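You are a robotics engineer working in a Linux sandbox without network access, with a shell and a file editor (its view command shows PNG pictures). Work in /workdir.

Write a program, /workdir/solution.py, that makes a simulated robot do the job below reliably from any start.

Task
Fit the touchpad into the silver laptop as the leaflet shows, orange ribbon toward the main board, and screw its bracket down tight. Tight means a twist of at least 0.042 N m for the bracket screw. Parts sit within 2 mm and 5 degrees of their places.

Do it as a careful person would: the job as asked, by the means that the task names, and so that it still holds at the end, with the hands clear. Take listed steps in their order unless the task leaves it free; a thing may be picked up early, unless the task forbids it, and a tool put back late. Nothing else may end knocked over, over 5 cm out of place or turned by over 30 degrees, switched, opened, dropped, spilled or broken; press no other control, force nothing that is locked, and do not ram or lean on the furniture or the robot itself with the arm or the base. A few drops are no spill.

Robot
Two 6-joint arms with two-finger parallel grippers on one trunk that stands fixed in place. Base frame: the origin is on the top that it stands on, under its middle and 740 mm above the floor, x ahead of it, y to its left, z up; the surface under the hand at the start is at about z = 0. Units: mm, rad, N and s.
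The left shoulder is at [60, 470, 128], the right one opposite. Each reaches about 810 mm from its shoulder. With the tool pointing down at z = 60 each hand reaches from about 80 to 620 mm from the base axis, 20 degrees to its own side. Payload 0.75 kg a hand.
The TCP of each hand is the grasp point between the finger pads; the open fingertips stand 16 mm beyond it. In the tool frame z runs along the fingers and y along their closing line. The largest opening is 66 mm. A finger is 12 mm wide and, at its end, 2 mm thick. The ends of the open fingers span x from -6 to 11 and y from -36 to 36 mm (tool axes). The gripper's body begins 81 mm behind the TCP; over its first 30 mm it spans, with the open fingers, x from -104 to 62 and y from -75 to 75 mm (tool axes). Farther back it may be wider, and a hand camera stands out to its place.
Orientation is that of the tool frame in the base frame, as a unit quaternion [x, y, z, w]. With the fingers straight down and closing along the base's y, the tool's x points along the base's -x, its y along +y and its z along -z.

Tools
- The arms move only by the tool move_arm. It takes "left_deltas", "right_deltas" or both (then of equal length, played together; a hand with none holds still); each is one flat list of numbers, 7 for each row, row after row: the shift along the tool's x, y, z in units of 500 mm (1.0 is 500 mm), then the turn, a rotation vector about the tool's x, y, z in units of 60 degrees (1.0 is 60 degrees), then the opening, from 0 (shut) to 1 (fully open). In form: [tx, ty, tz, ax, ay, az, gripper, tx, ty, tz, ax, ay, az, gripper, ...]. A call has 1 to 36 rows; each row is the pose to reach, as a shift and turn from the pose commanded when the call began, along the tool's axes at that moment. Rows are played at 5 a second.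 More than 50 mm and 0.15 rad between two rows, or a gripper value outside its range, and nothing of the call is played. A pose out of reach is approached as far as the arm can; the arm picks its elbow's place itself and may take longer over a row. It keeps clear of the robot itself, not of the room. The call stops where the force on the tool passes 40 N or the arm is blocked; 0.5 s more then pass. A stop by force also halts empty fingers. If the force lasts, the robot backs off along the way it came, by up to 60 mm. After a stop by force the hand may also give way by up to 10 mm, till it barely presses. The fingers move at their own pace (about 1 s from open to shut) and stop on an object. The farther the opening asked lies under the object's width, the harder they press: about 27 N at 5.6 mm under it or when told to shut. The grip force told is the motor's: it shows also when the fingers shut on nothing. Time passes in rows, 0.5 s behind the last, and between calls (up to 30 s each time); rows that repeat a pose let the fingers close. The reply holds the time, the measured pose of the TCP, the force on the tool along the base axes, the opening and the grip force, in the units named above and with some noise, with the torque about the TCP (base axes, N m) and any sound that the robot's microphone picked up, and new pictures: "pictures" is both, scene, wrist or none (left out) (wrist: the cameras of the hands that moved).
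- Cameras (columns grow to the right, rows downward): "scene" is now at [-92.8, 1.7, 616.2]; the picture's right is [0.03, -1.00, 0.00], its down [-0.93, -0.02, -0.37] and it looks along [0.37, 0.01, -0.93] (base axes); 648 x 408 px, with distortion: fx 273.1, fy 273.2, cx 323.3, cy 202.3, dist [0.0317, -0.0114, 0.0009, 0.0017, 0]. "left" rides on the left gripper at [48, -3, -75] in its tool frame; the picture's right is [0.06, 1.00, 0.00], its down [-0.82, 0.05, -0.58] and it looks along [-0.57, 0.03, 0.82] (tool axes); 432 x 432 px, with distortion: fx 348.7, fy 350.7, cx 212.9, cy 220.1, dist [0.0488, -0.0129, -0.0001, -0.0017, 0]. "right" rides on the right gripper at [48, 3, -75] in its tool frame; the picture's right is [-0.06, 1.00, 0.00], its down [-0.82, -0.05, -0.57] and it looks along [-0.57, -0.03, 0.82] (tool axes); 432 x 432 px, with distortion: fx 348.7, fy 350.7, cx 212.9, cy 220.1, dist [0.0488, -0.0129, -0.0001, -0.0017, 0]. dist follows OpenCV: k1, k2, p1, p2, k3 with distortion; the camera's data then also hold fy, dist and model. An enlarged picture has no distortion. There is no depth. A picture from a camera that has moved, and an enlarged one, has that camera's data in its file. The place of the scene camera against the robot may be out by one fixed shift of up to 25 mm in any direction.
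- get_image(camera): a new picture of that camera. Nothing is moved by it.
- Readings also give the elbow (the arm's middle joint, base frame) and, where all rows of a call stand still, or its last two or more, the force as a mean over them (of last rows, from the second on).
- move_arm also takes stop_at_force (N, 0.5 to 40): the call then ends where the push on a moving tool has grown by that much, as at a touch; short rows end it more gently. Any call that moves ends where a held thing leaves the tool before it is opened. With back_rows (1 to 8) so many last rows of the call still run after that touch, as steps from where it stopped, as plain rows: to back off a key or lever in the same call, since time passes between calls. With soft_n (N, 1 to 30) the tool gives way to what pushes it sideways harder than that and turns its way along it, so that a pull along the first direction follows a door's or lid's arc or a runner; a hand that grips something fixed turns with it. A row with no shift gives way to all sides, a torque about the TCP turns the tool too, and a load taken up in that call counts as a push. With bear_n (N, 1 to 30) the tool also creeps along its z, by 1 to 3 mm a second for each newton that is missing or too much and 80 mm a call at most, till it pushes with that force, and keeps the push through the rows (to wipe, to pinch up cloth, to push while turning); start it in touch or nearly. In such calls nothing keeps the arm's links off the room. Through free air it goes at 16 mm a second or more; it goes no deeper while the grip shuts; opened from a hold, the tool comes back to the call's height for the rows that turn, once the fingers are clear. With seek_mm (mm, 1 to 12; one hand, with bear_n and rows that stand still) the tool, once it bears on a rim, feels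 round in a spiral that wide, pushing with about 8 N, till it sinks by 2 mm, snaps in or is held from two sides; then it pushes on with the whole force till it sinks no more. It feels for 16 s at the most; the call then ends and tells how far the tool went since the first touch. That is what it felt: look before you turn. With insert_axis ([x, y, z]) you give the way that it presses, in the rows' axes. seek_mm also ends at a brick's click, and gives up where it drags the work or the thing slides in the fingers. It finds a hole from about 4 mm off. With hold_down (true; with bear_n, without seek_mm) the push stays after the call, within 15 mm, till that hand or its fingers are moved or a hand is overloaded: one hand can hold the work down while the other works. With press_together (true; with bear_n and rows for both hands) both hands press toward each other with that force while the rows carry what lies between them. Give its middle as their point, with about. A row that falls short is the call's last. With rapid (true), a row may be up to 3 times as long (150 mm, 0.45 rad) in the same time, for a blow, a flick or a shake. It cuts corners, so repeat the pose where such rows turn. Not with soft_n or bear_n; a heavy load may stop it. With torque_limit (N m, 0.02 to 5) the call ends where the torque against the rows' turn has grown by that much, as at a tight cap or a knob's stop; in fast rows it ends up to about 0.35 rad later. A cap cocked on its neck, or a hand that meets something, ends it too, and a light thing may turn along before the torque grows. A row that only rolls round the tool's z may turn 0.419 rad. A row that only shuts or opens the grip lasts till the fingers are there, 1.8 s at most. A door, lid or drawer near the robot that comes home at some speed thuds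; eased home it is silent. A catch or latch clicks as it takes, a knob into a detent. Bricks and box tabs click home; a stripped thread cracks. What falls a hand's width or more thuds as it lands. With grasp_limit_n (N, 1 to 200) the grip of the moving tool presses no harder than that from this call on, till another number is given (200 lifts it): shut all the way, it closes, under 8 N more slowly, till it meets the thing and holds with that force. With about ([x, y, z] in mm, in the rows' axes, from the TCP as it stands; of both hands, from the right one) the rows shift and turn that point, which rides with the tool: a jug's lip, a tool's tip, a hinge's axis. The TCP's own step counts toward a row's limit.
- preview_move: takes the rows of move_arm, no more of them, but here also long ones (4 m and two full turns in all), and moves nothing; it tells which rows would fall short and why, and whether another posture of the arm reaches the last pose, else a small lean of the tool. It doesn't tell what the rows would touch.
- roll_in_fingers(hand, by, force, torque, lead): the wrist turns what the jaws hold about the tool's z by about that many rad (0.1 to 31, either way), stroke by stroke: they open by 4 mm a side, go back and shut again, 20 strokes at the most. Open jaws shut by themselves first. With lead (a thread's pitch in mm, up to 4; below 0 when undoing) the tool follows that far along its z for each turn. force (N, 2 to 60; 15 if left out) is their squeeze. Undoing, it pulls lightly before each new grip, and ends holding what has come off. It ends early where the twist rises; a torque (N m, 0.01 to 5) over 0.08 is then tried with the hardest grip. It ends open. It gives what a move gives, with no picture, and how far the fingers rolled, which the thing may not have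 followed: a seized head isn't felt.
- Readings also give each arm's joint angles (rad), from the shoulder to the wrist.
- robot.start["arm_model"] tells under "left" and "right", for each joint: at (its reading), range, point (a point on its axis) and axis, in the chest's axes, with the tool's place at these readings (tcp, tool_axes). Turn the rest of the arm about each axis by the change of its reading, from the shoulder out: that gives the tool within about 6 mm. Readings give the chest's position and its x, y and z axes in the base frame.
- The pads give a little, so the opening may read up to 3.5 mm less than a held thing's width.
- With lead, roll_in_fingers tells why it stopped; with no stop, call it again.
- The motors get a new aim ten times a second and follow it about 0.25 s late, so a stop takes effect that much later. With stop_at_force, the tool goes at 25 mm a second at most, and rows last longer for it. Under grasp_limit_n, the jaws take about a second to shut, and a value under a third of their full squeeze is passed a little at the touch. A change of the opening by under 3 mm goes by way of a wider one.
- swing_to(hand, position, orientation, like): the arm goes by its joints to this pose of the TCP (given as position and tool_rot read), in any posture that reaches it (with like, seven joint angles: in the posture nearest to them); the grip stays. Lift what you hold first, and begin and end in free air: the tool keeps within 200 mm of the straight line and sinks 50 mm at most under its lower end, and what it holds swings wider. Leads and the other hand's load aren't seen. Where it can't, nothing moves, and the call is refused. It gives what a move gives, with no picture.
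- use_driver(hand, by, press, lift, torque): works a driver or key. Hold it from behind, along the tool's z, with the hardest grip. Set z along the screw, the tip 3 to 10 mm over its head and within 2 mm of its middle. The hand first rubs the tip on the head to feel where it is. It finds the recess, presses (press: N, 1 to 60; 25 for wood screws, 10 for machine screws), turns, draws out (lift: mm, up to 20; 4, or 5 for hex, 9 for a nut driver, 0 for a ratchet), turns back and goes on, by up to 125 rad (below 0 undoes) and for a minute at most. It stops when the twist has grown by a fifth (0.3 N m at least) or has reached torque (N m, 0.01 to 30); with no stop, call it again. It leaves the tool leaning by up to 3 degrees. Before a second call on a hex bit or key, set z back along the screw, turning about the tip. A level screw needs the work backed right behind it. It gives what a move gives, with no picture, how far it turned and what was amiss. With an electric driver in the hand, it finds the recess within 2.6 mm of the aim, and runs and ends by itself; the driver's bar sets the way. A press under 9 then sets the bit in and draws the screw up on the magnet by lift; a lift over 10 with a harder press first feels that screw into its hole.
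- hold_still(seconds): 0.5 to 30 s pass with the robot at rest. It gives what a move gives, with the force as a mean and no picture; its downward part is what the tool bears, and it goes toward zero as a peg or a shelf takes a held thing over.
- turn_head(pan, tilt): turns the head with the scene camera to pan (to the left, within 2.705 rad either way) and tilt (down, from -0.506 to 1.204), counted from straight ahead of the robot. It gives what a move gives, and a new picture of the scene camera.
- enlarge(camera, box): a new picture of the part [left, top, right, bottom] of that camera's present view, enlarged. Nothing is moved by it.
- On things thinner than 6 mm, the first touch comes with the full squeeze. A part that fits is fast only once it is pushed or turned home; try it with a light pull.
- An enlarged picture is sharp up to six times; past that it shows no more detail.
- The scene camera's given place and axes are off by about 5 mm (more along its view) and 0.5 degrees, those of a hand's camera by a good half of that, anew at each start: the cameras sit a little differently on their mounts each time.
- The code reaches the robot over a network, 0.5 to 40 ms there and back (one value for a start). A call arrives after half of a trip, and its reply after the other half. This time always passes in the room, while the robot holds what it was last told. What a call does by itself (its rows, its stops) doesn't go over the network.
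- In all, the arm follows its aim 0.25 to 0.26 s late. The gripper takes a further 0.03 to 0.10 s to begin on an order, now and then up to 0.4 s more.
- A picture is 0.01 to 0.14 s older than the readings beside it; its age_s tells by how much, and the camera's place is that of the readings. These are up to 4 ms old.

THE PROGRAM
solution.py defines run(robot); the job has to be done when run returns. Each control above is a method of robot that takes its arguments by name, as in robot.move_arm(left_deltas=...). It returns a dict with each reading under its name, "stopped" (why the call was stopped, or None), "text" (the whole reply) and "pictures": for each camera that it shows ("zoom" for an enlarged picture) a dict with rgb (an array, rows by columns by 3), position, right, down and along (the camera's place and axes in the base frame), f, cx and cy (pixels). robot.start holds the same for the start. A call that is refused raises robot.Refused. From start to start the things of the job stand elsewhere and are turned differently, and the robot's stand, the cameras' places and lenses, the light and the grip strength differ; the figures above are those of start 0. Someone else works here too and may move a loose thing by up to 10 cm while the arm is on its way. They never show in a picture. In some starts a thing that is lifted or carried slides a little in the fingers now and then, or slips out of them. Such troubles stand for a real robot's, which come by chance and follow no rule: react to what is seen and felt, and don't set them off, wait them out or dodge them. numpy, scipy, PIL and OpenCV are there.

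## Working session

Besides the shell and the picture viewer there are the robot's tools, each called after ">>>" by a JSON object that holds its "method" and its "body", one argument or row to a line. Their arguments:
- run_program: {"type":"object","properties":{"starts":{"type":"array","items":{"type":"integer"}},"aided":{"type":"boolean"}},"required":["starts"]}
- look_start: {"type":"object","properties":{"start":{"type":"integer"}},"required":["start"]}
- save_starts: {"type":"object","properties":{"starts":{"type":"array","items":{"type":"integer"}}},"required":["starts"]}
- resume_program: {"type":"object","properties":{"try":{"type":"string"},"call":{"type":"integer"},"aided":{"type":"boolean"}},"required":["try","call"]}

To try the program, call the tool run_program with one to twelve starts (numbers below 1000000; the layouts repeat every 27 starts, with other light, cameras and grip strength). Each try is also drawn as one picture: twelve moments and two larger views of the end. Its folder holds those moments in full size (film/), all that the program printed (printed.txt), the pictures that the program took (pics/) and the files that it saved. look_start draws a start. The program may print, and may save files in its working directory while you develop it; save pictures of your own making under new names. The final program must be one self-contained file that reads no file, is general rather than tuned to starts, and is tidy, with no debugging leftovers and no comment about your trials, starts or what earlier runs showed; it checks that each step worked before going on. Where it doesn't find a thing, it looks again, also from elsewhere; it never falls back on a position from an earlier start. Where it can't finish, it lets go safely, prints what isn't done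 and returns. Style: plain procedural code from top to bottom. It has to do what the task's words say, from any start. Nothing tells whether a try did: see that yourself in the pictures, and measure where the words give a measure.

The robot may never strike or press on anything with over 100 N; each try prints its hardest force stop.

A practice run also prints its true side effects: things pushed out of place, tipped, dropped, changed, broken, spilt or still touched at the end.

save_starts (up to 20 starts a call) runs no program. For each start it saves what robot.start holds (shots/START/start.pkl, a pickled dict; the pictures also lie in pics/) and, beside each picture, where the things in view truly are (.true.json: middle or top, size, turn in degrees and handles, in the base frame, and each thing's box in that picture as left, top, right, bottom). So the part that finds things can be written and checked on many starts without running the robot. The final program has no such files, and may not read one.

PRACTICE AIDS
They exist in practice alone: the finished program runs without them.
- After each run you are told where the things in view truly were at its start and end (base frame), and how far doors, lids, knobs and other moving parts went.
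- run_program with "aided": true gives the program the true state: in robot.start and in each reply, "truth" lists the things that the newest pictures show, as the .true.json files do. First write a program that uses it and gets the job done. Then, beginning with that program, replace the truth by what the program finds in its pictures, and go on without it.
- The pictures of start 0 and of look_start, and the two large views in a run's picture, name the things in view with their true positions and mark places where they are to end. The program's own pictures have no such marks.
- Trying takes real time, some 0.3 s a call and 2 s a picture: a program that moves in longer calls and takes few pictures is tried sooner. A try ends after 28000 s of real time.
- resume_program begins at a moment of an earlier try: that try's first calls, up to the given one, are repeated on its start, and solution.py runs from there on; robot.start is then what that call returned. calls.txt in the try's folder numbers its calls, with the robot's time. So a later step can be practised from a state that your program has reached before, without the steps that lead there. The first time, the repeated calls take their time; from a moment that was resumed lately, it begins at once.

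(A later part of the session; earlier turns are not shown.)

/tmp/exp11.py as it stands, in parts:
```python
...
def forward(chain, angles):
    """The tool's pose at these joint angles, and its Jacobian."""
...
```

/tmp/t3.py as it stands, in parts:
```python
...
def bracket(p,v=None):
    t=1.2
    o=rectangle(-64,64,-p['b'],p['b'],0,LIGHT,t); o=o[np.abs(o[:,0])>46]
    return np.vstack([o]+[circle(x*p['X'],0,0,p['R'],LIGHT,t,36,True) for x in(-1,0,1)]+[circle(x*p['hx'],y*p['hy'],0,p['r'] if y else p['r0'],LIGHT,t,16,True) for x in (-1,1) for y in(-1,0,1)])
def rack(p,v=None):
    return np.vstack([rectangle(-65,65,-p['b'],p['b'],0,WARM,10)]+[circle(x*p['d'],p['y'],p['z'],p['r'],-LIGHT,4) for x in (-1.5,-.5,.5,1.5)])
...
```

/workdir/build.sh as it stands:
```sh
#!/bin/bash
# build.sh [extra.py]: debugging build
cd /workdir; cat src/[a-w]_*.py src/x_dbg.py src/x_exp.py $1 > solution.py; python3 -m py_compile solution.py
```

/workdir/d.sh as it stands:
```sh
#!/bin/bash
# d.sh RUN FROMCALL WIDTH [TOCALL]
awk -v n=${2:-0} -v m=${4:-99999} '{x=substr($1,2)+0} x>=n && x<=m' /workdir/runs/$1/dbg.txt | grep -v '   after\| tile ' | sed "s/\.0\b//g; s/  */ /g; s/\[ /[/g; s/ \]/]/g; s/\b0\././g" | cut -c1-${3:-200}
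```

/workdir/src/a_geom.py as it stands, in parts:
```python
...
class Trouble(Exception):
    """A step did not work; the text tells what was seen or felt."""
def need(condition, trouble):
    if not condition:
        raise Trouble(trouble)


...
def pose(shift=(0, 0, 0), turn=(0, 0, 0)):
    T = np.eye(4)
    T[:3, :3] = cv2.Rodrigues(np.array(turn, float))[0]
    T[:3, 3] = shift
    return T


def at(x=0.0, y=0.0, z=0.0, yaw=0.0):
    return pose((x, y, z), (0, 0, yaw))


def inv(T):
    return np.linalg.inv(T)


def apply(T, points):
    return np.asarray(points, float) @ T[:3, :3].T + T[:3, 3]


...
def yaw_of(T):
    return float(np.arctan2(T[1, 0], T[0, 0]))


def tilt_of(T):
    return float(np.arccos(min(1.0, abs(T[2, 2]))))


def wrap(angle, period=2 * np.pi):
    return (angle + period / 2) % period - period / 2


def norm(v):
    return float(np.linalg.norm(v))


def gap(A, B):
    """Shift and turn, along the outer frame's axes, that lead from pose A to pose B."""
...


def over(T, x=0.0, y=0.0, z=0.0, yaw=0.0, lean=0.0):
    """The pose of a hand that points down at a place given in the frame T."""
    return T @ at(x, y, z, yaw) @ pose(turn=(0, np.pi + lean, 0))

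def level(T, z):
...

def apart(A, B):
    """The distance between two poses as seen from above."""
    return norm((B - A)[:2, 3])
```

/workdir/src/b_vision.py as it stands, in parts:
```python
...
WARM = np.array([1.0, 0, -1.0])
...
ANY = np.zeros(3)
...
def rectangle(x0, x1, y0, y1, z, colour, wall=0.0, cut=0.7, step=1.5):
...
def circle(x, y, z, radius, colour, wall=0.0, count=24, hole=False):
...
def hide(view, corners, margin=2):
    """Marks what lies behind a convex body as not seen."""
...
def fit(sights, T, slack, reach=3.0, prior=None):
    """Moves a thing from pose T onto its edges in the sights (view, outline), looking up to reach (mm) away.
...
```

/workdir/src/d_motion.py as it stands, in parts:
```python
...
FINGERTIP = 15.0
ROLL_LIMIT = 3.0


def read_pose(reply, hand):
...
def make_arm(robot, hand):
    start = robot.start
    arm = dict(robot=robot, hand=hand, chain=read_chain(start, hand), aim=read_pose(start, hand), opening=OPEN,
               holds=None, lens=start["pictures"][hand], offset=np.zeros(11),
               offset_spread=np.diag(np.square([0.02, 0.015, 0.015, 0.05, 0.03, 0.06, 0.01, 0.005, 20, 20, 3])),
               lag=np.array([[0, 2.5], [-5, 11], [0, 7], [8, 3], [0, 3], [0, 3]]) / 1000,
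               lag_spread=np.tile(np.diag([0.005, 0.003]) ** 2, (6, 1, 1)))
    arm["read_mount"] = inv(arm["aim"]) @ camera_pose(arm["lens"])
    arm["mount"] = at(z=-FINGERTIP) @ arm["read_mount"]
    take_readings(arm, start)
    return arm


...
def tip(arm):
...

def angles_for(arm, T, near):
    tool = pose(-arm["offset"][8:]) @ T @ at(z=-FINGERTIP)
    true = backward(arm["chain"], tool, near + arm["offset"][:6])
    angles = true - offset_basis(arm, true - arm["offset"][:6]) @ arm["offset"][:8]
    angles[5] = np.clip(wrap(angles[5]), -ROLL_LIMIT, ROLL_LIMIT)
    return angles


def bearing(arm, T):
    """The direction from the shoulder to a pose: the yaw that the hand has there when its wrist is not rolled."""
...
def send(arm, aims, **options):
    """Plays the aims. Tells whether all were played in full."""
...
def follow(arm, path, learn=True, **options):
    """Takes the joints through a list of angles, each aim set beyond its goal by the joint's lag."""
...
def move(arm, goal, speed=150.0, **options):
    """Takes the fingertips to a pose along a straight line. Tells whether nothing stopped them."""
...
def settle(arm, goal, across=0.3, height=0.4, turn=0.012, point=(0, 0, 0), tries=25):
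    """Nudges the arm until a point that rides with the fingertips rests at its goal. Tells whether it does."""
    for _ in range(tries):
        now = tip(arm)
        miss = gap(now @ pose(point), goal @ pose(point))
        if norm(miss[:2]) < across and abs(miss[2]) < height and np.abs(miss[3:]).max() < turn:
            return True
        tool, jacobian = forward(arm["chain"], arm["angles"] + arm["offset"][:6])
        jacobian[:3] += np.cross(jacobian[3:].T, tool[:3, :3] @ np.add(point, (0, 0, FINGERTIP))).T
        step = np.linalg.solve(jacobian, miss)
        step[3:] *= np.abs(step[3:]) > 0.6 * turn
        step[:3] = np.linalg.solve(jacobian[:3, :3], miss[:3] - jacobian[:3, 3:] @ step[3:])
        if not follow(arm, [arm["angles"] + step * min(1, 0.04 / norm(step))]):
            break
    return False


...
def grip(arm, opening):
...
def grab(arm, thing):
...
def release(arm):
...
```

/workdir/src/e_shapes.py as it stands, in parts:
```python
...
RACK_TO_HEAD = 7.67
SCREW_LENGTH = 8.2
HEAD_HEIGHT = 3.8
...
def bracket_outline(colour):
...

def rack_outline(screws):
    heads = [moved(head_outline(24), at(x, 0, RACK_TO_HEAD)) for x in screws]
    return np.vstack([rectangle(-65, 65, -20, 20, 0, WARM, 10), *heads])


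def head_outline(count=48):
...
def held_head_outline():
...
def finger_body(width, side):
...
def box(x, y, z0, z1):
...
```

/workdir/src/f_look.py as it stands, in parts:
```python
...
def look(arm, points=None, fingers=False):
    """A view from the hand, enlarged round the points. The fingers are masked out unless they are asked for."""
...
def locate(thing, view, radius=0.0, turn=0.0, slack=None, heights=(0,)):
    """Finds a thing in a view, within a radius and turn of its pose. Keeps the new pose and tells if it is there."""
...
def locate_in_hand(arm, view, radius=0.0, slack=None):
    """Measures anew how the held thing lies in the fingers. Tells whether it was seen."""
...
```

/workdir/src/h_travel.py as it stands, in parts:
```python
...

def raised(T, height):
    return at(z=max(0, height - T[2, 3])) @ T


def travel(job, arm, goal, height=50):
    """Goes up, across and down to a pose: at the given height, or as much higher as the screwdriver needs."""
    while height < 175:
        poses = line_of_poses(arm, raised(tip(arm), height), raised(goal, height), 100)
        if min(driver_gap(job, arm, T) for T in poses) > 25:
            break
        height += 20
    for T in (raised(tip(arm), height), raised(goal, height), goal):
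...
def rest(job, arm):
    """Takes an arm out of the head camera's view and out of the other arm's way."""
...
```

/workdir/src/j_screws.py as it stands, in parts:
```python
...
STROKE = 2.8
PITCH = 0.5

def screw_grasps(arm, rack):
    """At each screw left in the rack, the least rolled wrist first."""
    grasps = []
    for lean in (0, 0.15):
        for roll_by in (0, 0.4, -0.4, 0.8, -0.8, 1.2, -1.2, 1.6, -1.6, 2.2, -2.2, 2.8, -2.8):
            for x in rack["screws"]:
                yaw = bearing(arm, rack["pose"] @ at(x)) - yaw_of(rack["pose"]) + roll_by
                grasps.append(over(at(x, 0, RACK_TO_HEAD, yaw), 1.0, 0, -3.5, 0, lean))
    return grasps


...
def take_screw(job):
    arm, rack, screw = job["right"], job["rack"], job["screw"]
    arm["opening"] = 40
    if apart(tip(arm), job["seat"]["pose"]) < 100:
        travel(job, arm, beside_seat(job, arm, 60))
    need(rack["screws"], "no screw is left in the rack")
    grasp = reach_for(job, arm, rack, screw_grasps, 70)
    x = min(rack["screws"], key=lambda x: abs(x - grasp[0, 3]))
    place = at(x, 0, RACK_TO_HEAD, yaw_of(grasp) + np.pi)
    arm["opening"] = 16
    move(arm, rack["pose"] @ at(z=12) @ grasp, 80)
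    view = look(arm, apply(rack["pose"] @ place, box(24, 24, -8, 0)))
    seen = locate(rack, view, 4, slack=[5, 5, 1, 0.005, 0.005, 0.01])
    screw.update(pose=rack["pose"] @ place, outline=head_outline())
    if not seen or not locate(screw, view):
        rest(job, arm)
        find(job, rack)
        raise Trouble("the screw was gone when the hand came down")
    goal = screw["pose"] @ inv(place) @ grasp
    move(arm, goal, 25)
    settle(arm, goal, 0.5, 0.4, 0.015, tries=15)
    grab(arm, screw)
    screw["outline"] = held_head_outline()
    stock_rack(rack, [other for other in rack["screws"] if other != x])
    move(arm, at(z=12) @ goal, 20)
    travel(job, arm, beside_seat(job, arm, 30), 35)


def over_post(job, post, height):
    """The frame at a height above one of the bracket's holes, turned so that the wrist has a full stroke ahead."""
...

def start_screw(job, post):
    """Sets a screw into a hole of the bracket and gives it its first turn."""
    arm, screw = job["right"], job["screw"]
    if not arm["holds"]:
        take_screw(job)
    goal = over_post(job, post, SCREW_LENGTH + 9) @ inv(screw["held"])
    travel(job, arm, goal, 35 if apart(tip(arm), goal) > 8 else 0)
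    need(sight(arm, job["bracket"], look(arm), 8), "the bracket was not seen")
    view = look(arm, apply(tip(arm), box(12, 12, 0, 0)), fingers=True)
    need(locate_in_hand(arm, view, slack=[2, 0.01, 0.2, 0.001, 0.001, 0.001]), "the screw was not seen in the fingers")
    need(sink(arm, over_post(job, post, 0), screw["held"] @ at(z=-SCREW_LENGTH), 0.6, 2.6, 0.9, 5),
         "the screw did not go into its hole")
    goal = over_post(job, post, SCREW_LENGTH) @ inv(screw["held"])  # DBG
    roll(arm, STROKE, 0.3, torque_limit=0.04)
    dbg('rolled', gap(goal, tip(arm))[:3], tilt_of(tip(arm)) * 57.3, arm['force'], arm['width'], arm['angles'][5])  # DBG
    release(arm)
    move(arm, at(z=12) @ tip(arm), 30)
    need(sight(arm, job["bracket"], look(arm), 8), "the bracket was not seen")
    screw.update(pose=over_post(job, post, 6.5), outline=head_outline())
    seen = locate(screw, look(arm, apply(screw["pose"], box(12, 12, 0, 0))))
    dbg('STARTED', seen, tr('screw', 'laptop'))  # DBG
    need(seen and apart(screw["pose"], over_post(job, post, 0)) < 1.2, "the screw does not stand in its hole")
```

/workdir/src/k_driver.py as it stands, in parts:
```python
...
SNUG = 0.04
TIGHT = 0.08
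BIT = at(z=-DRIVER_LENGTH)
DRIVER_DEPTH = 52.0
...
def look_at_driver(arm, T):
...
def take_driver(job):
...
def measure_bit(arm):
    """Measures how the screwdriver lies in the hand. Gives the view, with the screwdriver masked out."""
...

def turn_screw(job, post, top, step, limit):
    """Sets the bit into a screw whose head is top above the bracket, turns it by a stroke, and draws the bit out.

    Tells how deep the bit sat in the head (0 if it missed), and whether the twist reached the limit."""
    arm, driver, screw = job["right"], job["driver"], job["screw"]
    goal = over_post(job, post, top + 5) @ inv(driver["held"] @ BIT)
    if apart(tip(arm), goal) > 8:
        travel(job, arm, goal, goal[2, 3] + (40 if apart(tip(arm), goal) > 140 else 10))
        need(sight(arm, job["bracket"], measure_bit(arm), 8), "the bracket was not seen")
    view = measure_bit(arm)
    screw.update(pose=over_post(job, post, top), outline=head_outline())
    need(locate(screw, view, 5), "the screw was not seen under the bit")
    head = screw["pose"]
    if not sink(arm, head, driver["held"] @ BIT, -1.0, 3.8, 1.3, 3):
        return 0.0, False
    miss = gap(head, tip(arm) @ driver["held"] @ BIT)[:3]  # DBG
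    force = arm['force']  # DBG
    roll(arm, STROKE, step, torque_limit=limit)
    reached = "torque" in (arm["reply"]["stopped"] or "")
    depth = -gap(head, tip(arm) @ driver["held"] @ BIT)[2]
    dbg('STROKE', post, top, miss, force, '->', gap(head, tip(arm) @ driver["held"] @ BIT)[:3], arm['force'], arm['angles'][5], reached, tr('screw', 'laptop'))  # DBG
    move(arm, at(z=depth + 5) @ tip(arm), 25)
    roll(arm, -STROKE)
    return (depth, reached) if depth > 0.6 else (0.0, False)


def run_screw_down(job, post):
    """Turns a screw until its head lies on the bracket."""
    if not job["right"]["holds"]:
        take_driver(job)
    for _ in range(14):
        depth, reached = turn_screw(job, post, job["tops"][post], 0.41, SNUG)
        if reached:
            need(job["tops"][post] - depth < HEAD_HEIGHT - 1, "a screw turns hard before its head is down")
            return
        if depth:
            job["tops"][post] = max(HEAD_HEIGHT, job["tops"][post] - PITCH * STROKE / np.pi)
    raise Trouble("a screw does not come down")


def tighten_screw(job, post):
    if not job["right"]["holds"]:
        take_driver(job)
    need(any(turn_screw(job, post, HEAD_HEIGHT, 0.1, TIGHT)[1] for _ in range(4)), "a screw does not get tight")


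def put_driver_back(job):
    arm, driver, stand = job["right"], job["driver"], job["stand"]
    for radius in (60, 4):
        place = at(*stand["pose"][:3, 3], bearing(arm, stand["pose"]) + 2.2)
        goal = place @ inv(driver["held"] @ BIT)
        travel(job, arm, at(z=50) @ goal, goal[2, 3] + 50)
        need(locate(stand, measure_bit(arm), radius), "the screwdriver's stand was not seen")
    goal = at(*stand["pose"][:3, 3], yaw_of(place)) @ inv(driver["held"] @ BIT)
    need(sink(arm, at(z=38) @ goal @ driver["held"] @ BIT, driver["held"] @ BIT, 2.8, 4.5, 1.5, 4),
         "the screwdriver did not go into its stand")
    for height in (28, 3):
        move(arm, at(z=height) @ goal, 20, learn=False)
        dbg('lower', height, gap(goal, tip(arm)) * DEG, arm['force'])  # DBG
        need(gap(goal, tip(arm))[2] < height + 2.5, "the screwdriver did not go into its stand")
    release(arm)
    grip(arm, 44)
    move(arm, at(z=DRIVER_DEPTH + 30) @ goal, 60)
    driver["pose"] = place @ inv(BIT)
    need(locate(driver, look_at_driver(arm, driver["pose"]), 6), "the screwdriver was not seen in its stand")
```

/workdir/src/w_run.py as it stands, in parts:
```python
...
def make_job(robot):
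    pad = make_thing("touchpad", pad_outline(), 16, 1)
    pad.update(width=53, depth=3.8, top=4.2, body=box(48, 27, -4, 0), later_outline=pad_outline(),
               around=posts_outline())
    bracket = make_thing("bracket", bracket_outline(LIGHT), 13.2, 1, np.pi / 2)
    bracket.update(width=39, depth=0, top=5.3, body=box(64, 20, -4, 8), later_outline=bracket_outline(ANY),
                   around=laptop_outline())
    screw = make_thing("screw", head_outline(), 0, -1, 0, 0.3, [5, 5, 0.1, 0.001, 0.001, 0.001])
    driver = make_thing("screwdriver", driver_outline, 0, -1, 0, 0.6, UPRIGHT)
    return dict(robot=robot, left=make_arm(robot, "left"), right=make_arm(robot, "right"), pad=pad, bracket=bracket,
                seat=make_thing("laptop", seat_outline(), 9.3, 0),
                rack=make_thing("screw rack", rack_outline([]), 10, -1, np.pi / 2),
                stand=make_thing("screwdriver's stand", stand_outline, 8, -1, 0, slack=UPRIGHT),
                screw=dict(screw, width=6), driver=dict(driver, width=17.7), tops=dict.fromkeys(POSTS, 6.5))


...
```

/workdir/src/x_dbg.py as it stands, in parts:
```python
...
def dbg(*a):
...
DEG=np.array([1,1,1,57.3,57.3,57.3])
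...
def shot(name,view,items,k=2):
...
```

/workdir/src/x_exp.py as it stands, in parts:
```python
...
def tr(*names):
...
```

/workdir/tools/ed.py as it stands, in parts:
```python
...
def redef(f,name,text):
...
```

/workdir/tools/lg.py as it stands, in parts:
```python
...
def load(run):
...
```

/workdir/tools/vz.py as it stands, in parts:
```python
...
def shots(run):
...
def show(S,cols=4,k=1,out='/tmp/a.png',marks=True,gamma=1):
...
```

```bash
cd /workdir; python3 - <<'E'
from tools.ed import *
sub('d_motion.py','holds=None, lens=start["pictures"][hand], offset=np.zeros(11),','holds=None, lens=start["pictures"][hand], trim=np.zeros(6), offset=np.zeros(11),',
'''        tool, jacobian = forward(arm["chain"], arm["angles"] + arm["offset"][:6])
        jacobian[:3] += np.cross(jacobian[3:].T, tool[:3, :3] @ np.add(point, (0, 0, FINGERTIP))).T
''','''        jacobian = jacobian_at(arm, apply(now, point))
''',
'''def angles_for(arm, T, near):''','''def jacobian_at(arm, point):
    """How a point that rides with the hand shifts and turns with each joint."""
    tool, jacobian = forward(arm["chain"], arm["angles"] + arm["offset"][:6])
    jacobian[:3] += np.cross(jacobian[3:].T, point - arm["offset"][8:] - tool[:3, 3]).T
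    return jacobian


def angles_for(arm, T, near):''')
sub('f_look.py','''    tool, jacobian = forward(arm["chain"], arm["angles"] + arm["offset"][:6])
    jacobian[:3] += np.cross(jacobian[3:].T, seen[:3, 3] - tool[:3, 3]).T
    slope = np.c_[jacobian @ offset_basis''','''    slope = np.c_[jacobian_at(arm, seen[:3, 3]) @ offset_basis''')
redef('d_motion.py','sink','''
def tap(arm, place, end, push=5.5):
    """Lifts the end of the held thing (a pose in the hand) and sets it down on a place, aiming push below it.

    Gives how far from the place it came to rest."""
    goal = place @ inv(end)
    path = [angles_for(arm, raised(tip(arm), goal[2, 3] + z), arm["angles"]) for z in (4, 6)]
    path += [angles_for(arm, at(z=z) @ goal, path[0]) + arm["trim"] for z in (6.5, *np.linspace(7, -push, 9))]
    follow(arm, path, learn=False)
    dbg('tap', gap(place, tip(arm) @ end)[:3], arm['force'][2], arm['trim'][3:5] * 57.3, tilt_of(tip(arm)) * 57.3)  # DBG
    return gap(place, tip(arm) @ end)[:3]


def trim_wrist(arm, end, miss, gain):
    """Takes up a part of a tap's miss with the wrist, whose joints have the least friction."""
    jacobian = jacobian_at(arm, (tip(arm) @ end)[:3, 3])[:2, 3:5]
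    arm["trim"][3:5] = np.clip(arm["trim"][3:5] - gain * np.linalg.solve(jacobian, miss[:2]), -0.03, 0.03)


def feel(arm, place, end):
    """Taps on a flat place. Gives the height at which the end of the held thing bears on it."""
    arm["trim"] = np.zeros(6)
    height = np.inf
    for gain in (1.0, 0.5):
        miss = tap(arm, place, end, 6.5)
        trim_wrist(arm, end, miss, gain)
        height = min(height, place[2, 3] + miss[2])
        place = level(place, height)
    return height


def sink(arm, mouth, end, least, play, tries):
    """Taps until the end of the held thing sinks by least, within play of a hole's axis. Tells whether it did."""
    for k in range(tries):
        aside = at(yaw=2.4 * k)[:3, 0] * 0.25 * np.sqrt(max(0, k - 3))
        miss = tap(arm, pose(aside) @ mouth, end)
        if norm((miss + aside)[:2]) < play and miss[2] < -least:
            return True
        trim_wrist(arm, end, np.clip(miss, -2, 2), 0.6)
    return False
''')
redef('d_motion.py','roll','''
def roll(arm, angle, point, step=0.41, **options):
    """Rolls the wrist to an angle, by step in each row, about a point in the hand. Tells whether it got there."""
    turn = np.clip(angle - arm["angles"][5], -35 * step, 35 * step)
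    turns = np.linspace(0, turn, int(abs(turn) / step) + 2)[1:]
    return send(arm, [arm["aim"] @ at(*point, yaw=yaw) @ at(*-point) for yaw in turns], **options)
''')
redef('h_travel.py','raised','')
sub('a_geom.py','def apart(A, B):','''def raised(T, height):
    return at(z=max(0, height - T[2, 3])) @ T


def along_sight(T, view, z):
    """The pose at height z that looks, from the view, to be at the same place as T."""
    ray = T[:3, 3] - view["pose"][:3, 3]
    return pose(ray * (z - T[2, 3]) / ray[2]) @ T


def apart(A, B):''')
sub('e_shapes.py','def rack_outline(screws):','''def hole_outline():
    """The brass post, as it shows through a hole of the bracket."""
    return circle(0, 0, -0.5, 1.95, WARM, count=48)


def rack_outline(screws):''')
sub('j_screws.py','yaw), 1.0, 0, -3.5, 0, lean))','yaw), 3.0, 0, -2.8, 0, lean))',
'''    move(arm, goal, 25)
    settle(arm, goal, 0.5, 0.4, 0.015, tries=15)
    grab(arm, screw)
''','''    move(arm, goal, 25)
    for height in (0, 0.8, 1.6):
        settle(arm, at(z=height) @ goal, 1.0, 0.35, 0.015, tries=15)
        grip(arm, 0)
        dbg('pinch', arm['width'], gap(goal, tip(arm))[:3])  # DBG
        if arm["width"] < screw["width"] + 0.8:
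            break
        grip(arm, 16)
    grab(arm, screw)
''')
redef('j_screws.py','start_screw','''
def beside(job, place, distance):
    """A place on the bracket, from which the arm gets to the given one without swinging its shoulder."""
    way = distance * at(yaw=bearing(job["right"], place))[:3, 0]
    return min((pose(side * way) @ place for side in (-1, 1)), key=lambda T: apart(T, job["bracket"]["pose"]))


def start_screw(job, post):
    """Sets a screw into a hole of the bracket and gives it its first turn."""
    arm, screw, hole = job["right"], job["screw"], job["hole"]
    if not arm["holds"]:
        take_screw(job)
    hole["pose"] = over_post(job, post, 0)
    goal = at(z=SCREW_LENGTH + 14) @ hole["pose"] @ inv(screw["held"])
    travel(job, arm, goal, 35 if apart(tip(arm), goal) > 8 else 0)
    view = look(arm, apply(tip(arm) @ at(5), box(12, 12, 0, 0)), fingers=True)
    need(locate_in_hand(arm, view, slack=[2, 0.01, 0.1, 0.001, 0.001, 0.001]), "the screw was not seen in the fingers")
    dbg('held', screw['held'][:3, 3])  # DBG
    need(locate(hole, view, 6), "the bracket's hole was not seen")
    end = screw["held"] @ at(z=-SCREW_LENGTH)
    mouth = along_sight(hole["pose"], view, feel(arm, beside(job, hole["pose"], 6), end))
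    need(sink(arm, mouth, end, 0.7, 2.0, 20), "the screw did not go into its hole")
    shot('in', look(arm, apply(tip(arm) @ at(5), box(12, 12, 0, 0)), fingers=True), [(screw['outline'], tip(arm) @ screw['held'])])  # DBG
    roll(arm, STROKE, end[:2, 3], 0.14, torque_limit=0.04)
    dbg('rolled', gap(mouth, tip(arm) @ end)[:3], tilt_of(tip(arm)) * 57.3, arm['force'], arm['width'], arm['angles'][5])  # DBG
    shot('rolled', look(arm, apply(tip(arm) @ at(5), box(12, 12, 0, 0)), fingers=True), [(screw['outline'], tip(arm) @ screw['held'])])  # DBG
    release(arm)
    move(arm, at(z=12) @ tip(arm), 30)
    screw.update(pose=level(mouth, hole["pose"][2, 3] + 6.5), outline=head_outline())
    seen = locate(screw, look(arm, apply(screw["pose"], box(12, 12, 0, 0))), 4)
    dbg('STARTED', seen, tr('screw', 'laptop'))  # DBG
    need(seen and apart(screw["pose"], mouth) < 2.5, "the screw does not stand in its hole")
''')
sub('w_run.py','''                screw=dict(screw, width=6), driver=dict(driver, width=17.7), tops''','''                hole=dict(screw, name="hole", outline=hole_outline()),
                screw=dict(screw, width=6), driver=dict(driver, width=17.7), tops''')
redef('k_driver.py','turn_screw','''
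def sight_head(job, post):
    """Looks past the bit at a screw's head. Gives the view."""
    view, screw = measure_bit(job["right"]), job["screw"]
    screw.update(pose=over_post(job, post, job["tops"][post]), outline=head_outline())
    need(locate(screw, view, 7), "the screw was not seen under the bit")
    return view


def turn_screw(job, post, step, limit, strokes):
    """Turns a screw stroke by stroke, by step in each row, until the twist reaches the limit."""
    arm, driver, screw, tops = job["right"], job["driver"], job["screw"], job["tops"]
    if not arm["holds"]:
        take_driver(job)
    goal = over_post(job, post, tops[post] + 12) @ inv(driver["held"] @ BIT)
    travel(job, arm, goal, goal[2, 3] + (35 if apart(tip(arm), goal) > 140 else 5))
    floor = None
    for _ in range(strokes):
        view = sight_head(job, post)
        end = driver["held"] @ BIT
        floor = floor or feel(arm, beside(job, level(screw["pose"], job["bracket"]["z"]), 9), end)
        head = along_sight(screw["pose"], view, floor + tops[post])
        need(sink(arm, head, end, 0.5, 1.5, 10), "the bit did not go into the screw's head")
        roll(arm, STROKE, np.zeros(2), step, torque_limit=limit)
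        reached = "torque" in (arm["reply"]["stopped"] or "")
        miss = gap(head, tip(arm) @ end)
        dbg('STROKE', post, tops[post], miss[:3], arm['force'], arm['angles'][5], reached, tr('screw', 'laptop'))  # DBG
        move(arm, at(z=12 - miss[2]) @ tip(arm), 40)
        roll(arm, -STROKE, np.zeros(2))
        if reached:
            need(tops[post] + miss[2] < 2, "a screw turns hard before its head is down")
            tops[post] = HEAD_HEIGHT
            return
        tops[post] = max(HEAD_HEIGHT, tops[post] - PITCH * STROKE / np.pi)
    raise Trouble("a screw does not get tight")
''')
redef('k_driver.py','run_screw_down','''
def run_screw_down(job, post):
    turn_screw(job, post, 0.41, SNUG, 12)
''')
redef('k_driver.py','tighten_screw','''
def tighten_screw(job, post):
    turn_screw(job, post, 0.1, TIGHT, 4)
''')
redef('k_driver.py','put_driver_back','''
def put_driver_back(job):
    arm, driver, stand = job["right"], job["driver"], job["stand"]
    for radius in (60, 4):
        yaw = bearing(arm, stand["pose"]) + 2.2
        goal = at(*stand["pose"][:3, 3], yaw) @ inv(driver["held"] @ BIT)
        travel(job, arm, at(z=50) @ goal, goal[2, 3] + 50)
        view = measure_bit(arm)
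        need(locate(stand, view, radius), "the screwdriver's stand was not seen")
    end = driver["held"] @ BIT
    mouth = at(*stand["pose"][:3, 3], yaw) @ at(z=38)
    top = feel(arm, beside(job, mouth, 7), end)
    mouth = at(z=38) @ along_sight(at(z=-38) @ mouth, view, top - 38)
    need(sink(arm, mouth, end, 1.2, 2.5, 15), "the screwdriver did not go into its stand")
    goal = at(z=-38) @ mouth @ inv(end)
    for height in (28, 1):
        move(arm, at(z=height) @ goal, 20, learn=False)
        dbg('lower', height, gap(goal, tip(arm)) * DEG, arm['force'])  # DBG
        need(gap(goal, tip(arm))[2] < height + 5, "the screwdriver did not go into its stand")
    release(arm)
    grip(arm, 44)
    move(arm, at(z=DRIVER_DEPTH + 30) @ goal, 60)
    driver["pose"] = goal @ driver["held"]
    need(locate(driver, look_at_driver(arm, driver["pose"]), 6), "the screwdriver was not seen in its stand")
''')
E
./build.sh
```

```text
(no output)
```

>>> {"method": "run_program", "body": {
  "starts": [0,12],
  "aided": true
}}

```text
start 0: the program ran to its end; ended at 231 s after 177 calls; force stops 0; side effects: tp screw is still touched; picture: runs/031_start0/film.png
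truly, at the start (base frame, mm): green touchpad middle [277.0, 342.0, 14.0], turned -103.0 degrees; touchpad bracket middle [190.0, 367.0, 16.0], turned -108.0 degrees; leaflet middle [497.0, 49.0, 133.0], turned -97.0 degrees; small screwdriver middle [325.0, -286.0, 76.0], turned -85.0 degrees; silver laptop middle [208.0, 30.0, 10.0], turned -90.0 degrees; screwdriver stand middle [324.0, -285.0, 23.0], turned -85.0 degrees; parts board middle [234.0, 354.0, 6.0], turned -106.0 degrees; duct tape middle [530.0, -390.0, 24.0], turned -90.0 degrees; screw rack middle [14.0, -237.0, 7.0], turned -77.0 degrees; mug middle [520.0, 430.0, 48.0], turned 60.0 degrees
truly, at the end (base frame, mm): green touchpad middle [138.0, 29.0, 11.0], turned -90.0 degrees; touchpad bracket middle [139.0, 29.0, 18.0], turned -90.0 degrees; bracket screw middle [153.0, -27.0, 18.0], turned 172.0 degrees; bracket screw middle [154.0, -29.0, 34.0], turned 60.0 degrees; silver laptop middle [208.0, 29.0, 10.0], turned -90.0 degrees; screw rack middle [15.0, -238.0, 7.0], turned -77.0 degrees; parts board middle [234.0, 354.0, 6.0], turned -106.0 degrees; small screwdriver middle [325.0, -286.0, 76.0], turned -85.0 degrees; mug middle [520.0, 430.0, 48.0], turned 60.0 degrees; leaflet middle [497.0, 49.0, 133.0], turned -97.0 degrees
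truly, parts that move: flat brown box left front ear turns from 90 (shut) to 0 (open) degrees: -0 at the start, -0 to -0 on the way, -0 at the end
Stopped, because the bracket's hole was not seen. Not done: set screw 2, set screw 3, set screw 4, run down screw 1, run down screw 2, run down screw 3, run down screw 4, tighten screw 1, tighten screw 2, tighten screw 3, tighten screw 4, put the screwdriver back, take the hand clear.

start 12: the program ran to its end; ended at 126 s after 131 calls; force stops 0; side effects: tp screw is still touched; picture: runs/031_start12/film.png
truly, at the start (base frame, mm): green touchpad middle [304.0, 349.0, 14.0], turned -111.0 degrees; touchpad bracket middle [222.0, 386.0, 16.0], turned -116.0 degrees; leaflet middle [466.0, -65.0, 133.0], turned -88.0 degrees; small screwdriver middle [213.0, -288.0, 76.0], turned -100.0 degrees; silver laptop middle [208.0, 30.0, 10.0], turned -90.0 degrees; screwdriver stand middle [212.0, -287.0, 23.0], turned -100.0 degrees; parts board middle [263.0, 368.0, 6.0], turned -114.0 degrees; screw rack middle [100.0, -294.0, 7.0], turned -113.0 degrees; mug middle [520.0, 430.0, 48.0], turned 60.0 degrees; duct tape middle [530.0, -390.0, 24.0], turned -90.0 degrees
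truly, at the end (base frame, mm): green touchpad middle [139.0, 30.0, 11.0], turned -90.0 degrees; touchpad bracket middle [139.0, 30.0, 18.0], turned -90.0 degrees; bracket screw middle [127.0, 88.0, 33.0], turned 57.0 degrees; silver laptop middle [208.0, 30.0, 10.0], turned -90.0 degrees; parts board middle [263.0, 368.0, 6.0], turned -114.0 degrees; mug middle [520.0, 430.0, 48.0], turned 60.0 degrees; leaflet middle [466.0, -65.0, 133.0], turned -88.0 degrees; screw rack middle [100.0, -294.0, 7.0], turned -114.0 degrees; screwdriver stand middle [212.0, -287.0, 23.0], turned -100.0 degrees; small screwdriver middle [213.0, -288.0, 76.0], turned -100.0 degrees
truly, parts that move: flat brown box left side turns from 90 (shut) to 0 (open) degrees: 0 at the start, 0 to 0 on the way, 0 at the end; flat brown box left front ear turns from 90 (shut) to 0 (open) degrees: -0 at the start, -0 to -0 on the way, -0 at the end; flat brown box left back ear turns from 90 (shut) to 0 (open) degrees: 0 at the start, 0 to 0 on the way, 0 at the end
Stopped, because the bracket's hole was not seen. Not done: set screw 1, set screw 2, set screw 3, set screw 4, run down screw 1, run down screw 2, run down screw 3, run down screw 4, tighten screw 1, tighten screw 2, tighten screw 3, tighten screw 4, put the screwdriver back, take the hand clear.
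```

```bash
cd /workdir; cat > s.sh <<'E'
#!/bin/bash
# s.sh RUN 'step name' NLINES WIDTH
cd /workdir; n=$(grep -m1 "STEP $2" runs/$1/dbg.txt | sed 's/\[//; s/ .*//'); ./d.sh $1 ${n:-99999} ${4:-150} | head -${3:-60}
E
chmod +x s.sh; ./s.sh 031_start0 'set screw 1' 45; ./s.sh 031_start12 'set screw 1' 14; python3 - <<E
from tools.vz import *
S=[s for s in shots('031_start0') if s['name'] in('hole','in','rolled') or s['n']>140 and s['name']=='screw' and len(s['items'][0][0])==48][:9]+[s for s in shots('031_start12') if s['name']=='hole'][:1]
show(S,5,1,gamma=.7)
E
```

```text
[108 100s] locate laptop .67 .9 [-.27 .53 -.29 .01 -.23 .03] @ [130.91 38.08 9.01]
[108 100s] STEP set screw 1 196
[110 102s] grasp screw rack [-4.04 -180.36 14.87] -.1 0
[112 105s] locate screw rack .37 1 [-2.36 .81 -1.31 -.84 .03 -.16] @ [5.49 -229.45 8.69]
[114 106s] locate screw rack .21 .83 [.38 .66 -.51 .18 -.06 -.06] @ [5.87 -228.8 8.18]
[114 106s] locate screw 1 .79 [-.04 .4 .01 -. . -.] @ [-5.24 -181.29 15.31]
[117 110s] pinch 5.9 [-.69 -.21 .52]
[118 111s] grab screw 5.9 [2.94 -.71 -2.16 .13 .02 .17]
[124 124s] locate screw 1 .74 [-.52 -1.1 .01 . . -.] @ [118.5 95.73 35.57]
[124 124s] held [1.72 -. -2.17]
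[124 124s] locate hole .7 .62 [.45 -.17 .02 -. . .] @ [117.46 95.36 14.62]
[125 127s] tap [.9 1.59 -1.9] 12 [. .] .36
[126 130s] tap [-.39 .09 .13] 9.9 [.19 .44] .19
[127 133s] tap [-1.09 -1.02 -2.11] 9.7 [.13 .45] .14
[129 146s] rolled [.87 -.81 -3.49] .43 [.6 -1. 7.5] 5.5 1.99
[133 148s] locate screw .76 .9 [.01 .43 .01 . . .] @ [117.07 95.03 21.13]
[133 148s] STARTED True screw:[125, 87, 17] y167 t0 laptop:[208, 29, 10] y-90 t0
[133 148s] STEP set screw 2 290
[137 156s] grasp screw rack [1.52 -210.14 12.83] -.11 0
[139 158s] locate screw rack .52 1 [-.2 -1.34 .17 .12 -.05 .] @ [5.66 -230.14 8.35]
[141 160s] locate screw rack .2 .8 [.34 .84 -.26 .17 .01 -.09] @ [6. -229.3 8.09]
[141 160s] locate screw 1 .79 [-.04 .34 .01 -. . -.] @ [2.29 -213.23 15.66]
[144 163s] pinch 5.9 [.61 -.1 -.06]
[145 164s] grab screw 5.9 [2.73 .57 -2.82 -.08 -.08 .15]
[150 177s] locate screw 1 1 [-.51 -.87 -. -. -.01 .] @ [147.04 -20.82 39.62]
[150 177s] held [1.72 . -2.82]
[150 177s] locate hole .69 .92 [.15 .42 .01 . -. .] @ [145.48 -19.99 14.61]
[151 180s] tap [1.54 2.07 -1.6] 12.3 [. .] .78
[152 183s] tap [.11 .28 -.83] 10.9 [.31 .62] .45
[153 186s] tap [.23 .22 -.62] 10.3 [.32 .66] .37
[154 189s] tap [-1.05 -.68 -1.65] 9.2 [.35 .7] .52
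[156 200s] rolled [-1.07 2.77 -2.51] .61 [1.3 3.2 8.2] 5.9 1.99
[160 202s] locate screw .65 .52 [-1.45 3.41 . -. . .] @ [143.44 -17.44 21.11]
[160 202s] STARTED False screw:[153, -27, 18] y172 t65 laptop:[208, 29, 10] y-90 t0
[160 202s] TROUBLE set screw 2 the screw does not stand in its hole
[163 210s] grasp screw rack [9. -242.02 13.04] -.11 0
[165 212s] locate screw rack .7 1 [-.25 -1.19 .6 -.06 -.2 .09] @ [5.75 -230.49 8.69]
[167 214s] locate screw rack .22 .79 [.18 .9 -.79 .14 .08 -.07] @ [5.93 -229.59 7.9]
[167 214s] locate screw 1 .78 [.02 .39 .01 -. . -.] @ [9.59 -244.83 15.67]
[169 217s] pinch 5.9 [-.01 .15 -.24]
[170 218s] grab screw 5.9 [3.13 .09 -3.04 -.01 -.06 -.32]
[175 231s] locate screw 1 1 [-.65 -1.1 .01 . -. .] @ [145.75 -21.09 36.48]
[175 231s] held [1.85 .01 -3.04]
[175 231s] locate hole .25 .19 [-1.15 -3.61 . . -. -.] @ [144.19 -24.03 14.6]
[175 231s] TROUBLE set screw 2 the bracket's hole was not seen
[109 99s] locate laptop .66 .9 [.78 .15 -.76 .15 -.21 -.06] @ [157.77 39.43 8.54]
[109 99s] STEP set screw 1 199
[111 101s] grasp screw rack [126.8 -269.83 14.87] .16 0
[114 104s] locate screw rack .56 1 [1.48 2.8 -1.36 -.43 .14 .2] @ [120.89 -284.63 8.64]
[116 106s] locate screw rack .2 .83 [-.6 .13 -.03 .22 -.02 .01] @ [120.29 -284.49 8.61]
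[116 106s] locate screw 1 .82 [.1 .35 .01 -. . -.] @ [126.8 -269.34 16.22]
[119 109s] pinch 5.8 [.97 1.46 .38]
[120 110s] grab screw 5.8 [4.91 .4 -2.26 -.06 -.53 -.1]
[127 125s] locate screw 1 .74 [-1.07 -2.01 .01 . . -.] @ [144.7 94.28 36.46]
[127 125s] held [2.63 . -2.29]
[127 125s] locate hole .67 .56 [.46 -1.01 .02 -. . .] @ [143.21 96.23 14.62]
[127 125s] TROUBLE set screw 1 the bracket's hole was not seen
[129 126s] locate screw 1 .74 [-. . . . . -.] @ [144.82 95.95 35.88]
[129 126s] held [2.63 . -2.29]
```

View /tmp/a.png

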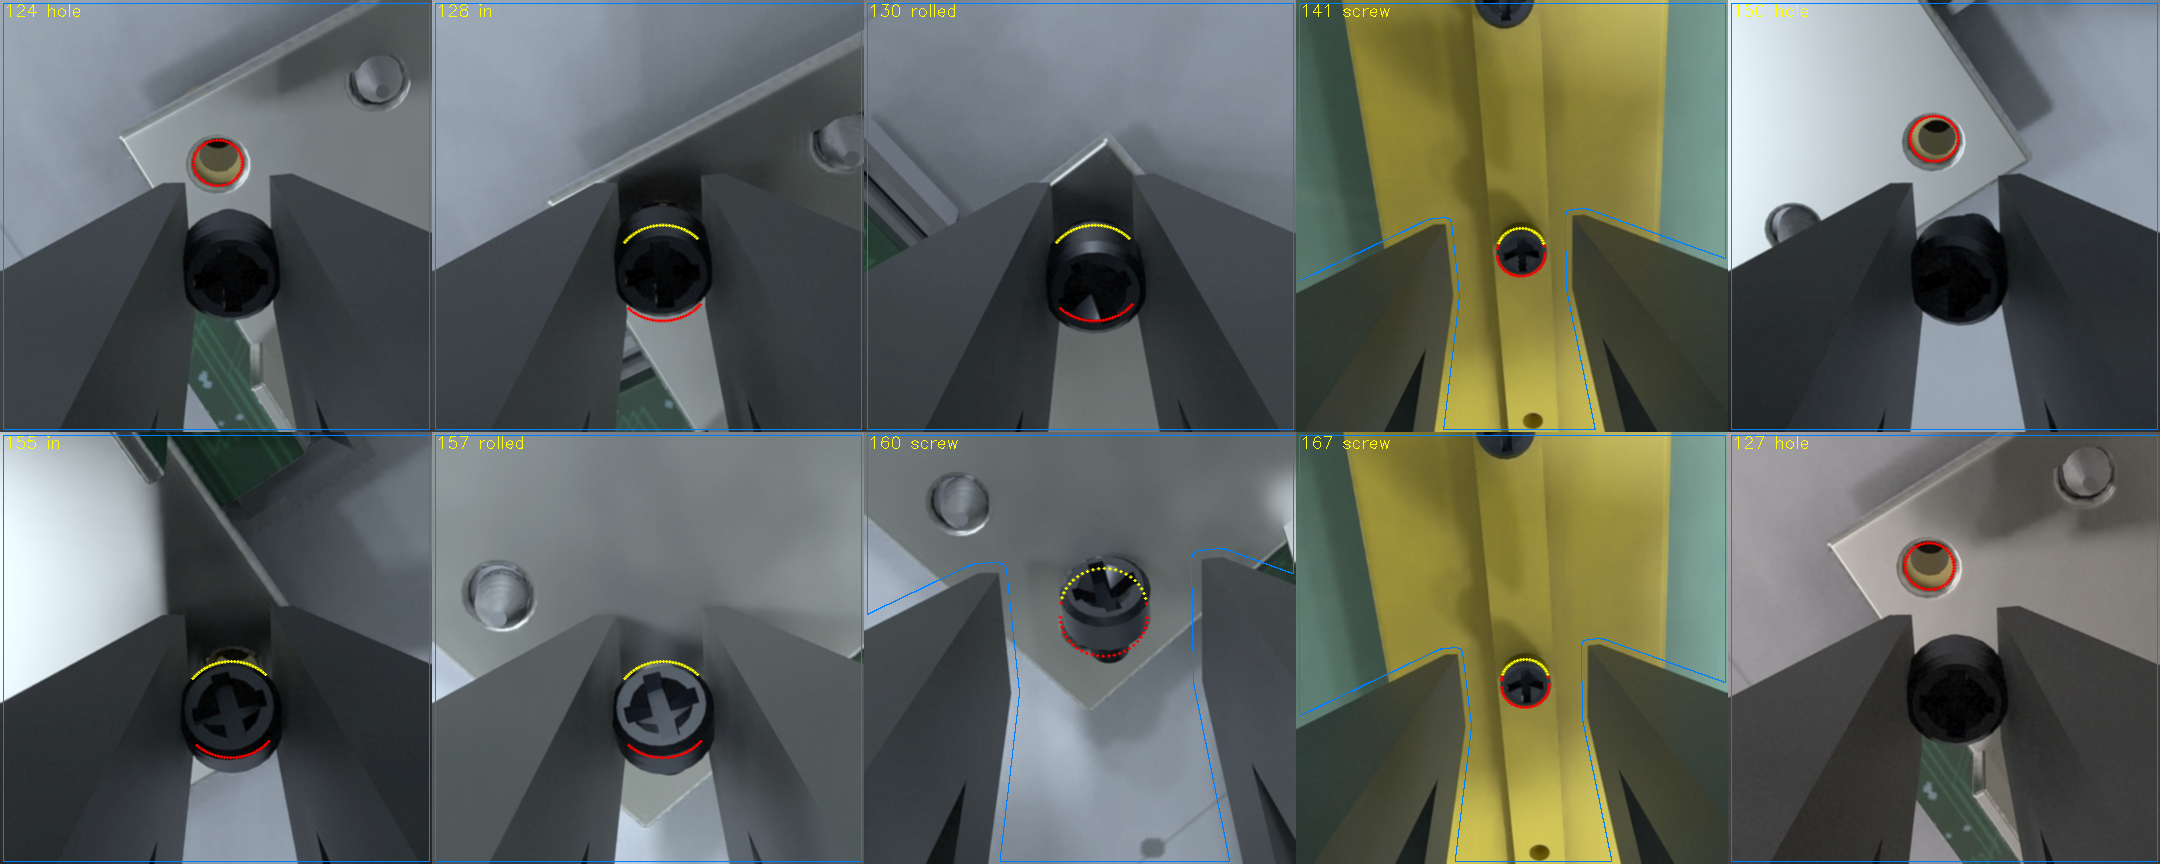

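```bash
cd /workdir; python3 - <<E
from tools.vz import *
A=[s for s in shots('028_start0') if s['n'] in(137,138)]
S=shots('029_start0'); L={l['n']:l for l in load('029_start0')}
br=S[0]['items'][0][1]
o=bracket_outline(ANY)
pairs=[(A[0],A[1])]+list(zip(S[::2],S[1::2]))
pin=circle(-58,0,0,2.75,ANY,0,40)
out=[]
for w,z in pairs:
    l=L.get(w['n']); arm=(l or L[139])['arms']['right']
    tipT=z['view']['pose']@inv(arm['mount'])
    for side in(-1,1): hide(z['view'],apply(tipT,finger_body(5.9,side)),6)
    hide(z['view'],apply(tipT,box(4,4,-4,5)),3)
    e=rectangle(-64,64,-20,20,0,ANY,0,step=.4); e=e[e[:,0]<-46]
    T,sh,_=fit([(w['view'],o)],br,[5,5,.01,.001,.001,.001],1.5)
    T2,sh2,_=fit([(z['view'],e)],T,[5,5,.01,.001,.001,.001],.7)
    T3,sh3,_=fit([(w['view'],o)],T,[5,5,5,.001,.001,.02],1)
    print(w['n'],l and l['state']['right_wrist_force'],gap(br,T)[:2].round(2),round(sh,2),gap(br,T2)[:2].round(2),round(sh2,2),(gap(br,T3)*DEG)[[0,1,2,5]].round(2),round(sh3,2),'tipz',tipT[2,3].round(1))
E
```

```text
137 None [0.02 0.01] 0.97 [0.47 0.1 ] 0.82 [ 0.    0.12  0.26 -0.01] 0.97 tipz 21.7
146 [0.0, 3.2, 2.8] [0.1  0.04] 0.98 [0.1  0.12] 0.97 [-0.29  0.37  0.66 -0.39] 0.98 tipz 19.1
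164 [0.7, 7.9, 10.4] [0.17 0.01] 0.96 [0.17 0.13] 1.0 [-0.32  0.47  0.95 -0.47] 0.98 tipz 18.3
170 [1.2, 3.0, 5.5] [0.12 0.11] 0.96 [0.12 0.22] 0.97 [-0.34  0.38  0.47 -0.46] 1.0 tipz 18.1
184 [-1.8, -8.6, 5.1] [-0.03  0.07] 0.85 [0.42 0.15] 1.0 [-0.27 -0.27 -0.96 -0.33] 0.84 tipz 18.2
190 [0.3, 1.8, 8.4] [0.2  0.23] 0.92 [0.54 0.31] 0.98 [ 0.56 -0.01 -0.41  0.35] 0.92 tipz 18.4
196 [0.0, 2.1, 6.6] [0.19 0.15] 0.91 [0.53 0.29] 0.98 [ 0.21  0.03 -0.26  0.01] 0.9 tipz 18.4
202 [2.0, 10.7, 9.5] [0.19 0.23] 0.95 [0.53 0.33] 1.0 [ 0.15  0.08 -0.36 -0.07] 0.93 tipz 18.3
208 [0.7, 7.1, 8.8] [0.13 0.2 ] 0.92 [0.58 0.33] 0.98 [ 0.36 -0.07 -0.56  0.19] 0.97 tipz 18.0
214 [-0.9, -8.4, 4.7] [0.2  0.12] 0.91 [0.67 0.36] 1.0 [-0.22  0.57  0.85 -0.37] 0.95 tipz 18.2
220 [1.8, 9.4, 10.3] [0.21 0.3 ] 0.88 [0.64 0.38] 1.0 [ 0.26 -0.06 -0.77  0.01] 0.95 tipz 18.1
226 [-0.7, -8.8, 7.3] [0.08 0.15] 0.91 [0.49 0.27] 1.0 [-0.44 -0.07 -0.77 -0.6 ] 0.93 tipz 18.2
232 [0.7, 3.3, 6.1] [0.3  0.36] 0.87 [0.65 0.5 ] 1.0 [-0.36  0.18 -0.83 -0.76] 0.95 tipz 16.2
238 [1.5, 9.0, 10.4] [-0.23 -0.41] 0.84 [ 0.26 -0.38] 1.0 [-0.64  0.03  1.   -0.33] 0.87 tipz 18.1
```

```bash
cd /workdir; python3 - <<'E'
from tools.ed import *
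sub('d_motion.py','trim=np.zeros(6), offset','trim=np.zeros(6), drag=0.0, offset','ROLL_LIMIT = 3.0\n','ROLL_LIMIT = 3.0\nSTIFFNESS = 3.0\n')
redef('d_motion.py','trim_wrist','')
redef('d_motion.py','tap','''
def tap(arm, place, end, push, gain):
    """Lifts an end (a pose in the hand) and sets it down on a place, aiming push below it.

    The same long way down each time leaves the joints with the same lag, so a trim can take up that share (gain)
    of the miss. Gives how far from the place the end came to rest, and the load on it (N)."""
    goal = place @ inv(end)
    path = [angles_for(arm, raised(tip(arm), goal[2, 3] + z), arm["angles"]) for z in (4, 7)]
    path += [angles_for(arm, at(z=z) @ goal, path[0]) + arm["trim"] for z in (9, *np.linspace(10, -push, 9))]
    follow(arm, path, learn=False)
    miss, load = gap(place, tip(arm) @ end)[:3], max(0, arm["force"][2] - arm["drag"])
    jacobian = jacobian_at(arm, place[:3, 3])
    arm["trim"] -= gain * inv(jacobian)[:, 2] * (miss[2] + push - load / STIFFNESS)
    arm["trim"][3:5] -= gain * np.linalg.solve(jacobian[:2, 3:5], np.clip(miss[:2], -4, 4))
    dbg('tap', push, miss, load, arm['force'][2], tilt_of(tip(arm)) * 57.3)  # DBG
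    return miss, load
''')
redef('d_motion.py','feel','''
def feel(arm, place, end):
    """Taps lower and lower, until the end has twice borne on a flat place. Gives the height at which it does."""
    arm.update(trim=np.zeros(6), drag=np.inf)
    tap(arm, place, end, -4.5, 1.0)
    arm["drag"], push, touches = arm["force"][2], 0.5, []
    for _ in range(12):
        miss, load = tap(arm, place, end, push, 0.4)
        push = 1.5 - miss[2]
        if load > 1.5:
            touches.append(place[2, 3] + miss[2])
            if len(touches) > 1 and abs(touches[-1] - min(touches[:-1])) < 0.25:
                return touches[-1]
    raise Trouble("the hand felt nothing firm under it")
''')
redef('d_motion.py','sink','''
def sink(arm, mouth, end, least, play):
    """Taps until the end of the held thing sinks by least, within play of a hole's axis. Tells whether it did."""
    for k in range(20):
        aside = at(yaw=2.4 * k)[:3, 0] * 0.25 * np.sqrt(max(0, k - 3))
        trim = arm["trim"].copy()
        miss = tap(arm, pose(aside) @ mouth, end, least + 0.9, 0.4)[0] + aside
        if norm(miss[:2]) < play and miss[2] < -least:
            arm["trim"] = trim
            return True
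    return False
''')
redef('d_motion.py','roll','''
def roll(arm, angle, step=0.41, push=0.0, **options):
    """Aims push farther along the tool and rolls the wrist to an angle, by step in each row."""
    turn = np.clip(angle - arm["angles"][5], -34 * step, 34 * step)
    send(arm, [arm["aim"] @ at(z=push, yaw=yaw) for yaw in np.linspace(0, turn, int(abs(turn) / step) + 2)], **options)
''')
sub('b_vision.py','GREEN = ','BRASS = np.array([0.5, 0, -1.0])\nGREEN = ')
sub('e_shapes.py','1.95, WARM','1.95, BRASS')
redef('j_screws.py','screw_grasps','''
def screw_grasps(arm, rack):
    """At each screw left in the rack, with both fingertips on the ridge that the heads rest on."""
    unrolled = bearing(arm, rack["pose"]) - yaw_of(rack["pose"])
    yaws = [side * np.pi / 2 + skew for side in (-1, 1) for skew in (0, 0.35, -0.35, 0.7, -0.7)]
    yaws.sort(key=lambda yaw: abs(wrap(yaw - unrolled)))
    return [over(at(x, 0, RACK_TO_HEAD, yaw), 2.0, 0, -HEAD_HEIGHT) for yaw in yaws for x in rack["screws"]]
''')
sub('j_screws.py','''    move(arm, goal, 25)
    for height in (0, 0.8, 1.6):
        settle(arm, at(z=height) @ goal, 1.0, 0.35, 0.015, tries=15)
        grip(arm, 0)
        dbg('pinch', arm['width'], gap(goal, tip(arm))[:3])  # DBG
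        if arm["width"] < screw["width"] + 0.8:
            break
        grip(arm, 16)
''','''    screw["pose"] = along_sight(screw["pose"], view, feel(arm, goal, at()) + HEAD_HEIGHT)
''','arm["opening"] = 16','arm["opening"] = 12',
'0.7, 2.0, 20)','0.7, 2.0)','roll(arm, STROKE, end[:2, 3], 0.14, torque_limit=0.04)','roll(arm, STROKE, 0.3, torque_limit=0.04)',
'''    screw["outline"] = held_head_outline()
''','''    screw["outline"] = held_head_outline()
    shot('in', look(arm, apply(tip(arm) @ at(5), box(12, 12, 0, 0)), fingers=True), [(screw['outline'], tip(arm) @ screw['held'])])  # DBG
''')
sub('k_driver.py','0.5, 1.5, 10)','0.7, 1.5)','roll(arm, STROKE, np.zeros(2), step, torque','roll(arm, STROKE, step, 2.5, torque','roll(arm, -STROKE, np.zeros(2))','roll(arm, -STROKE)','1.2, 2.5, 15)','1.5, 2.5)')
E
./build.sh
```

```text
(no output)
```

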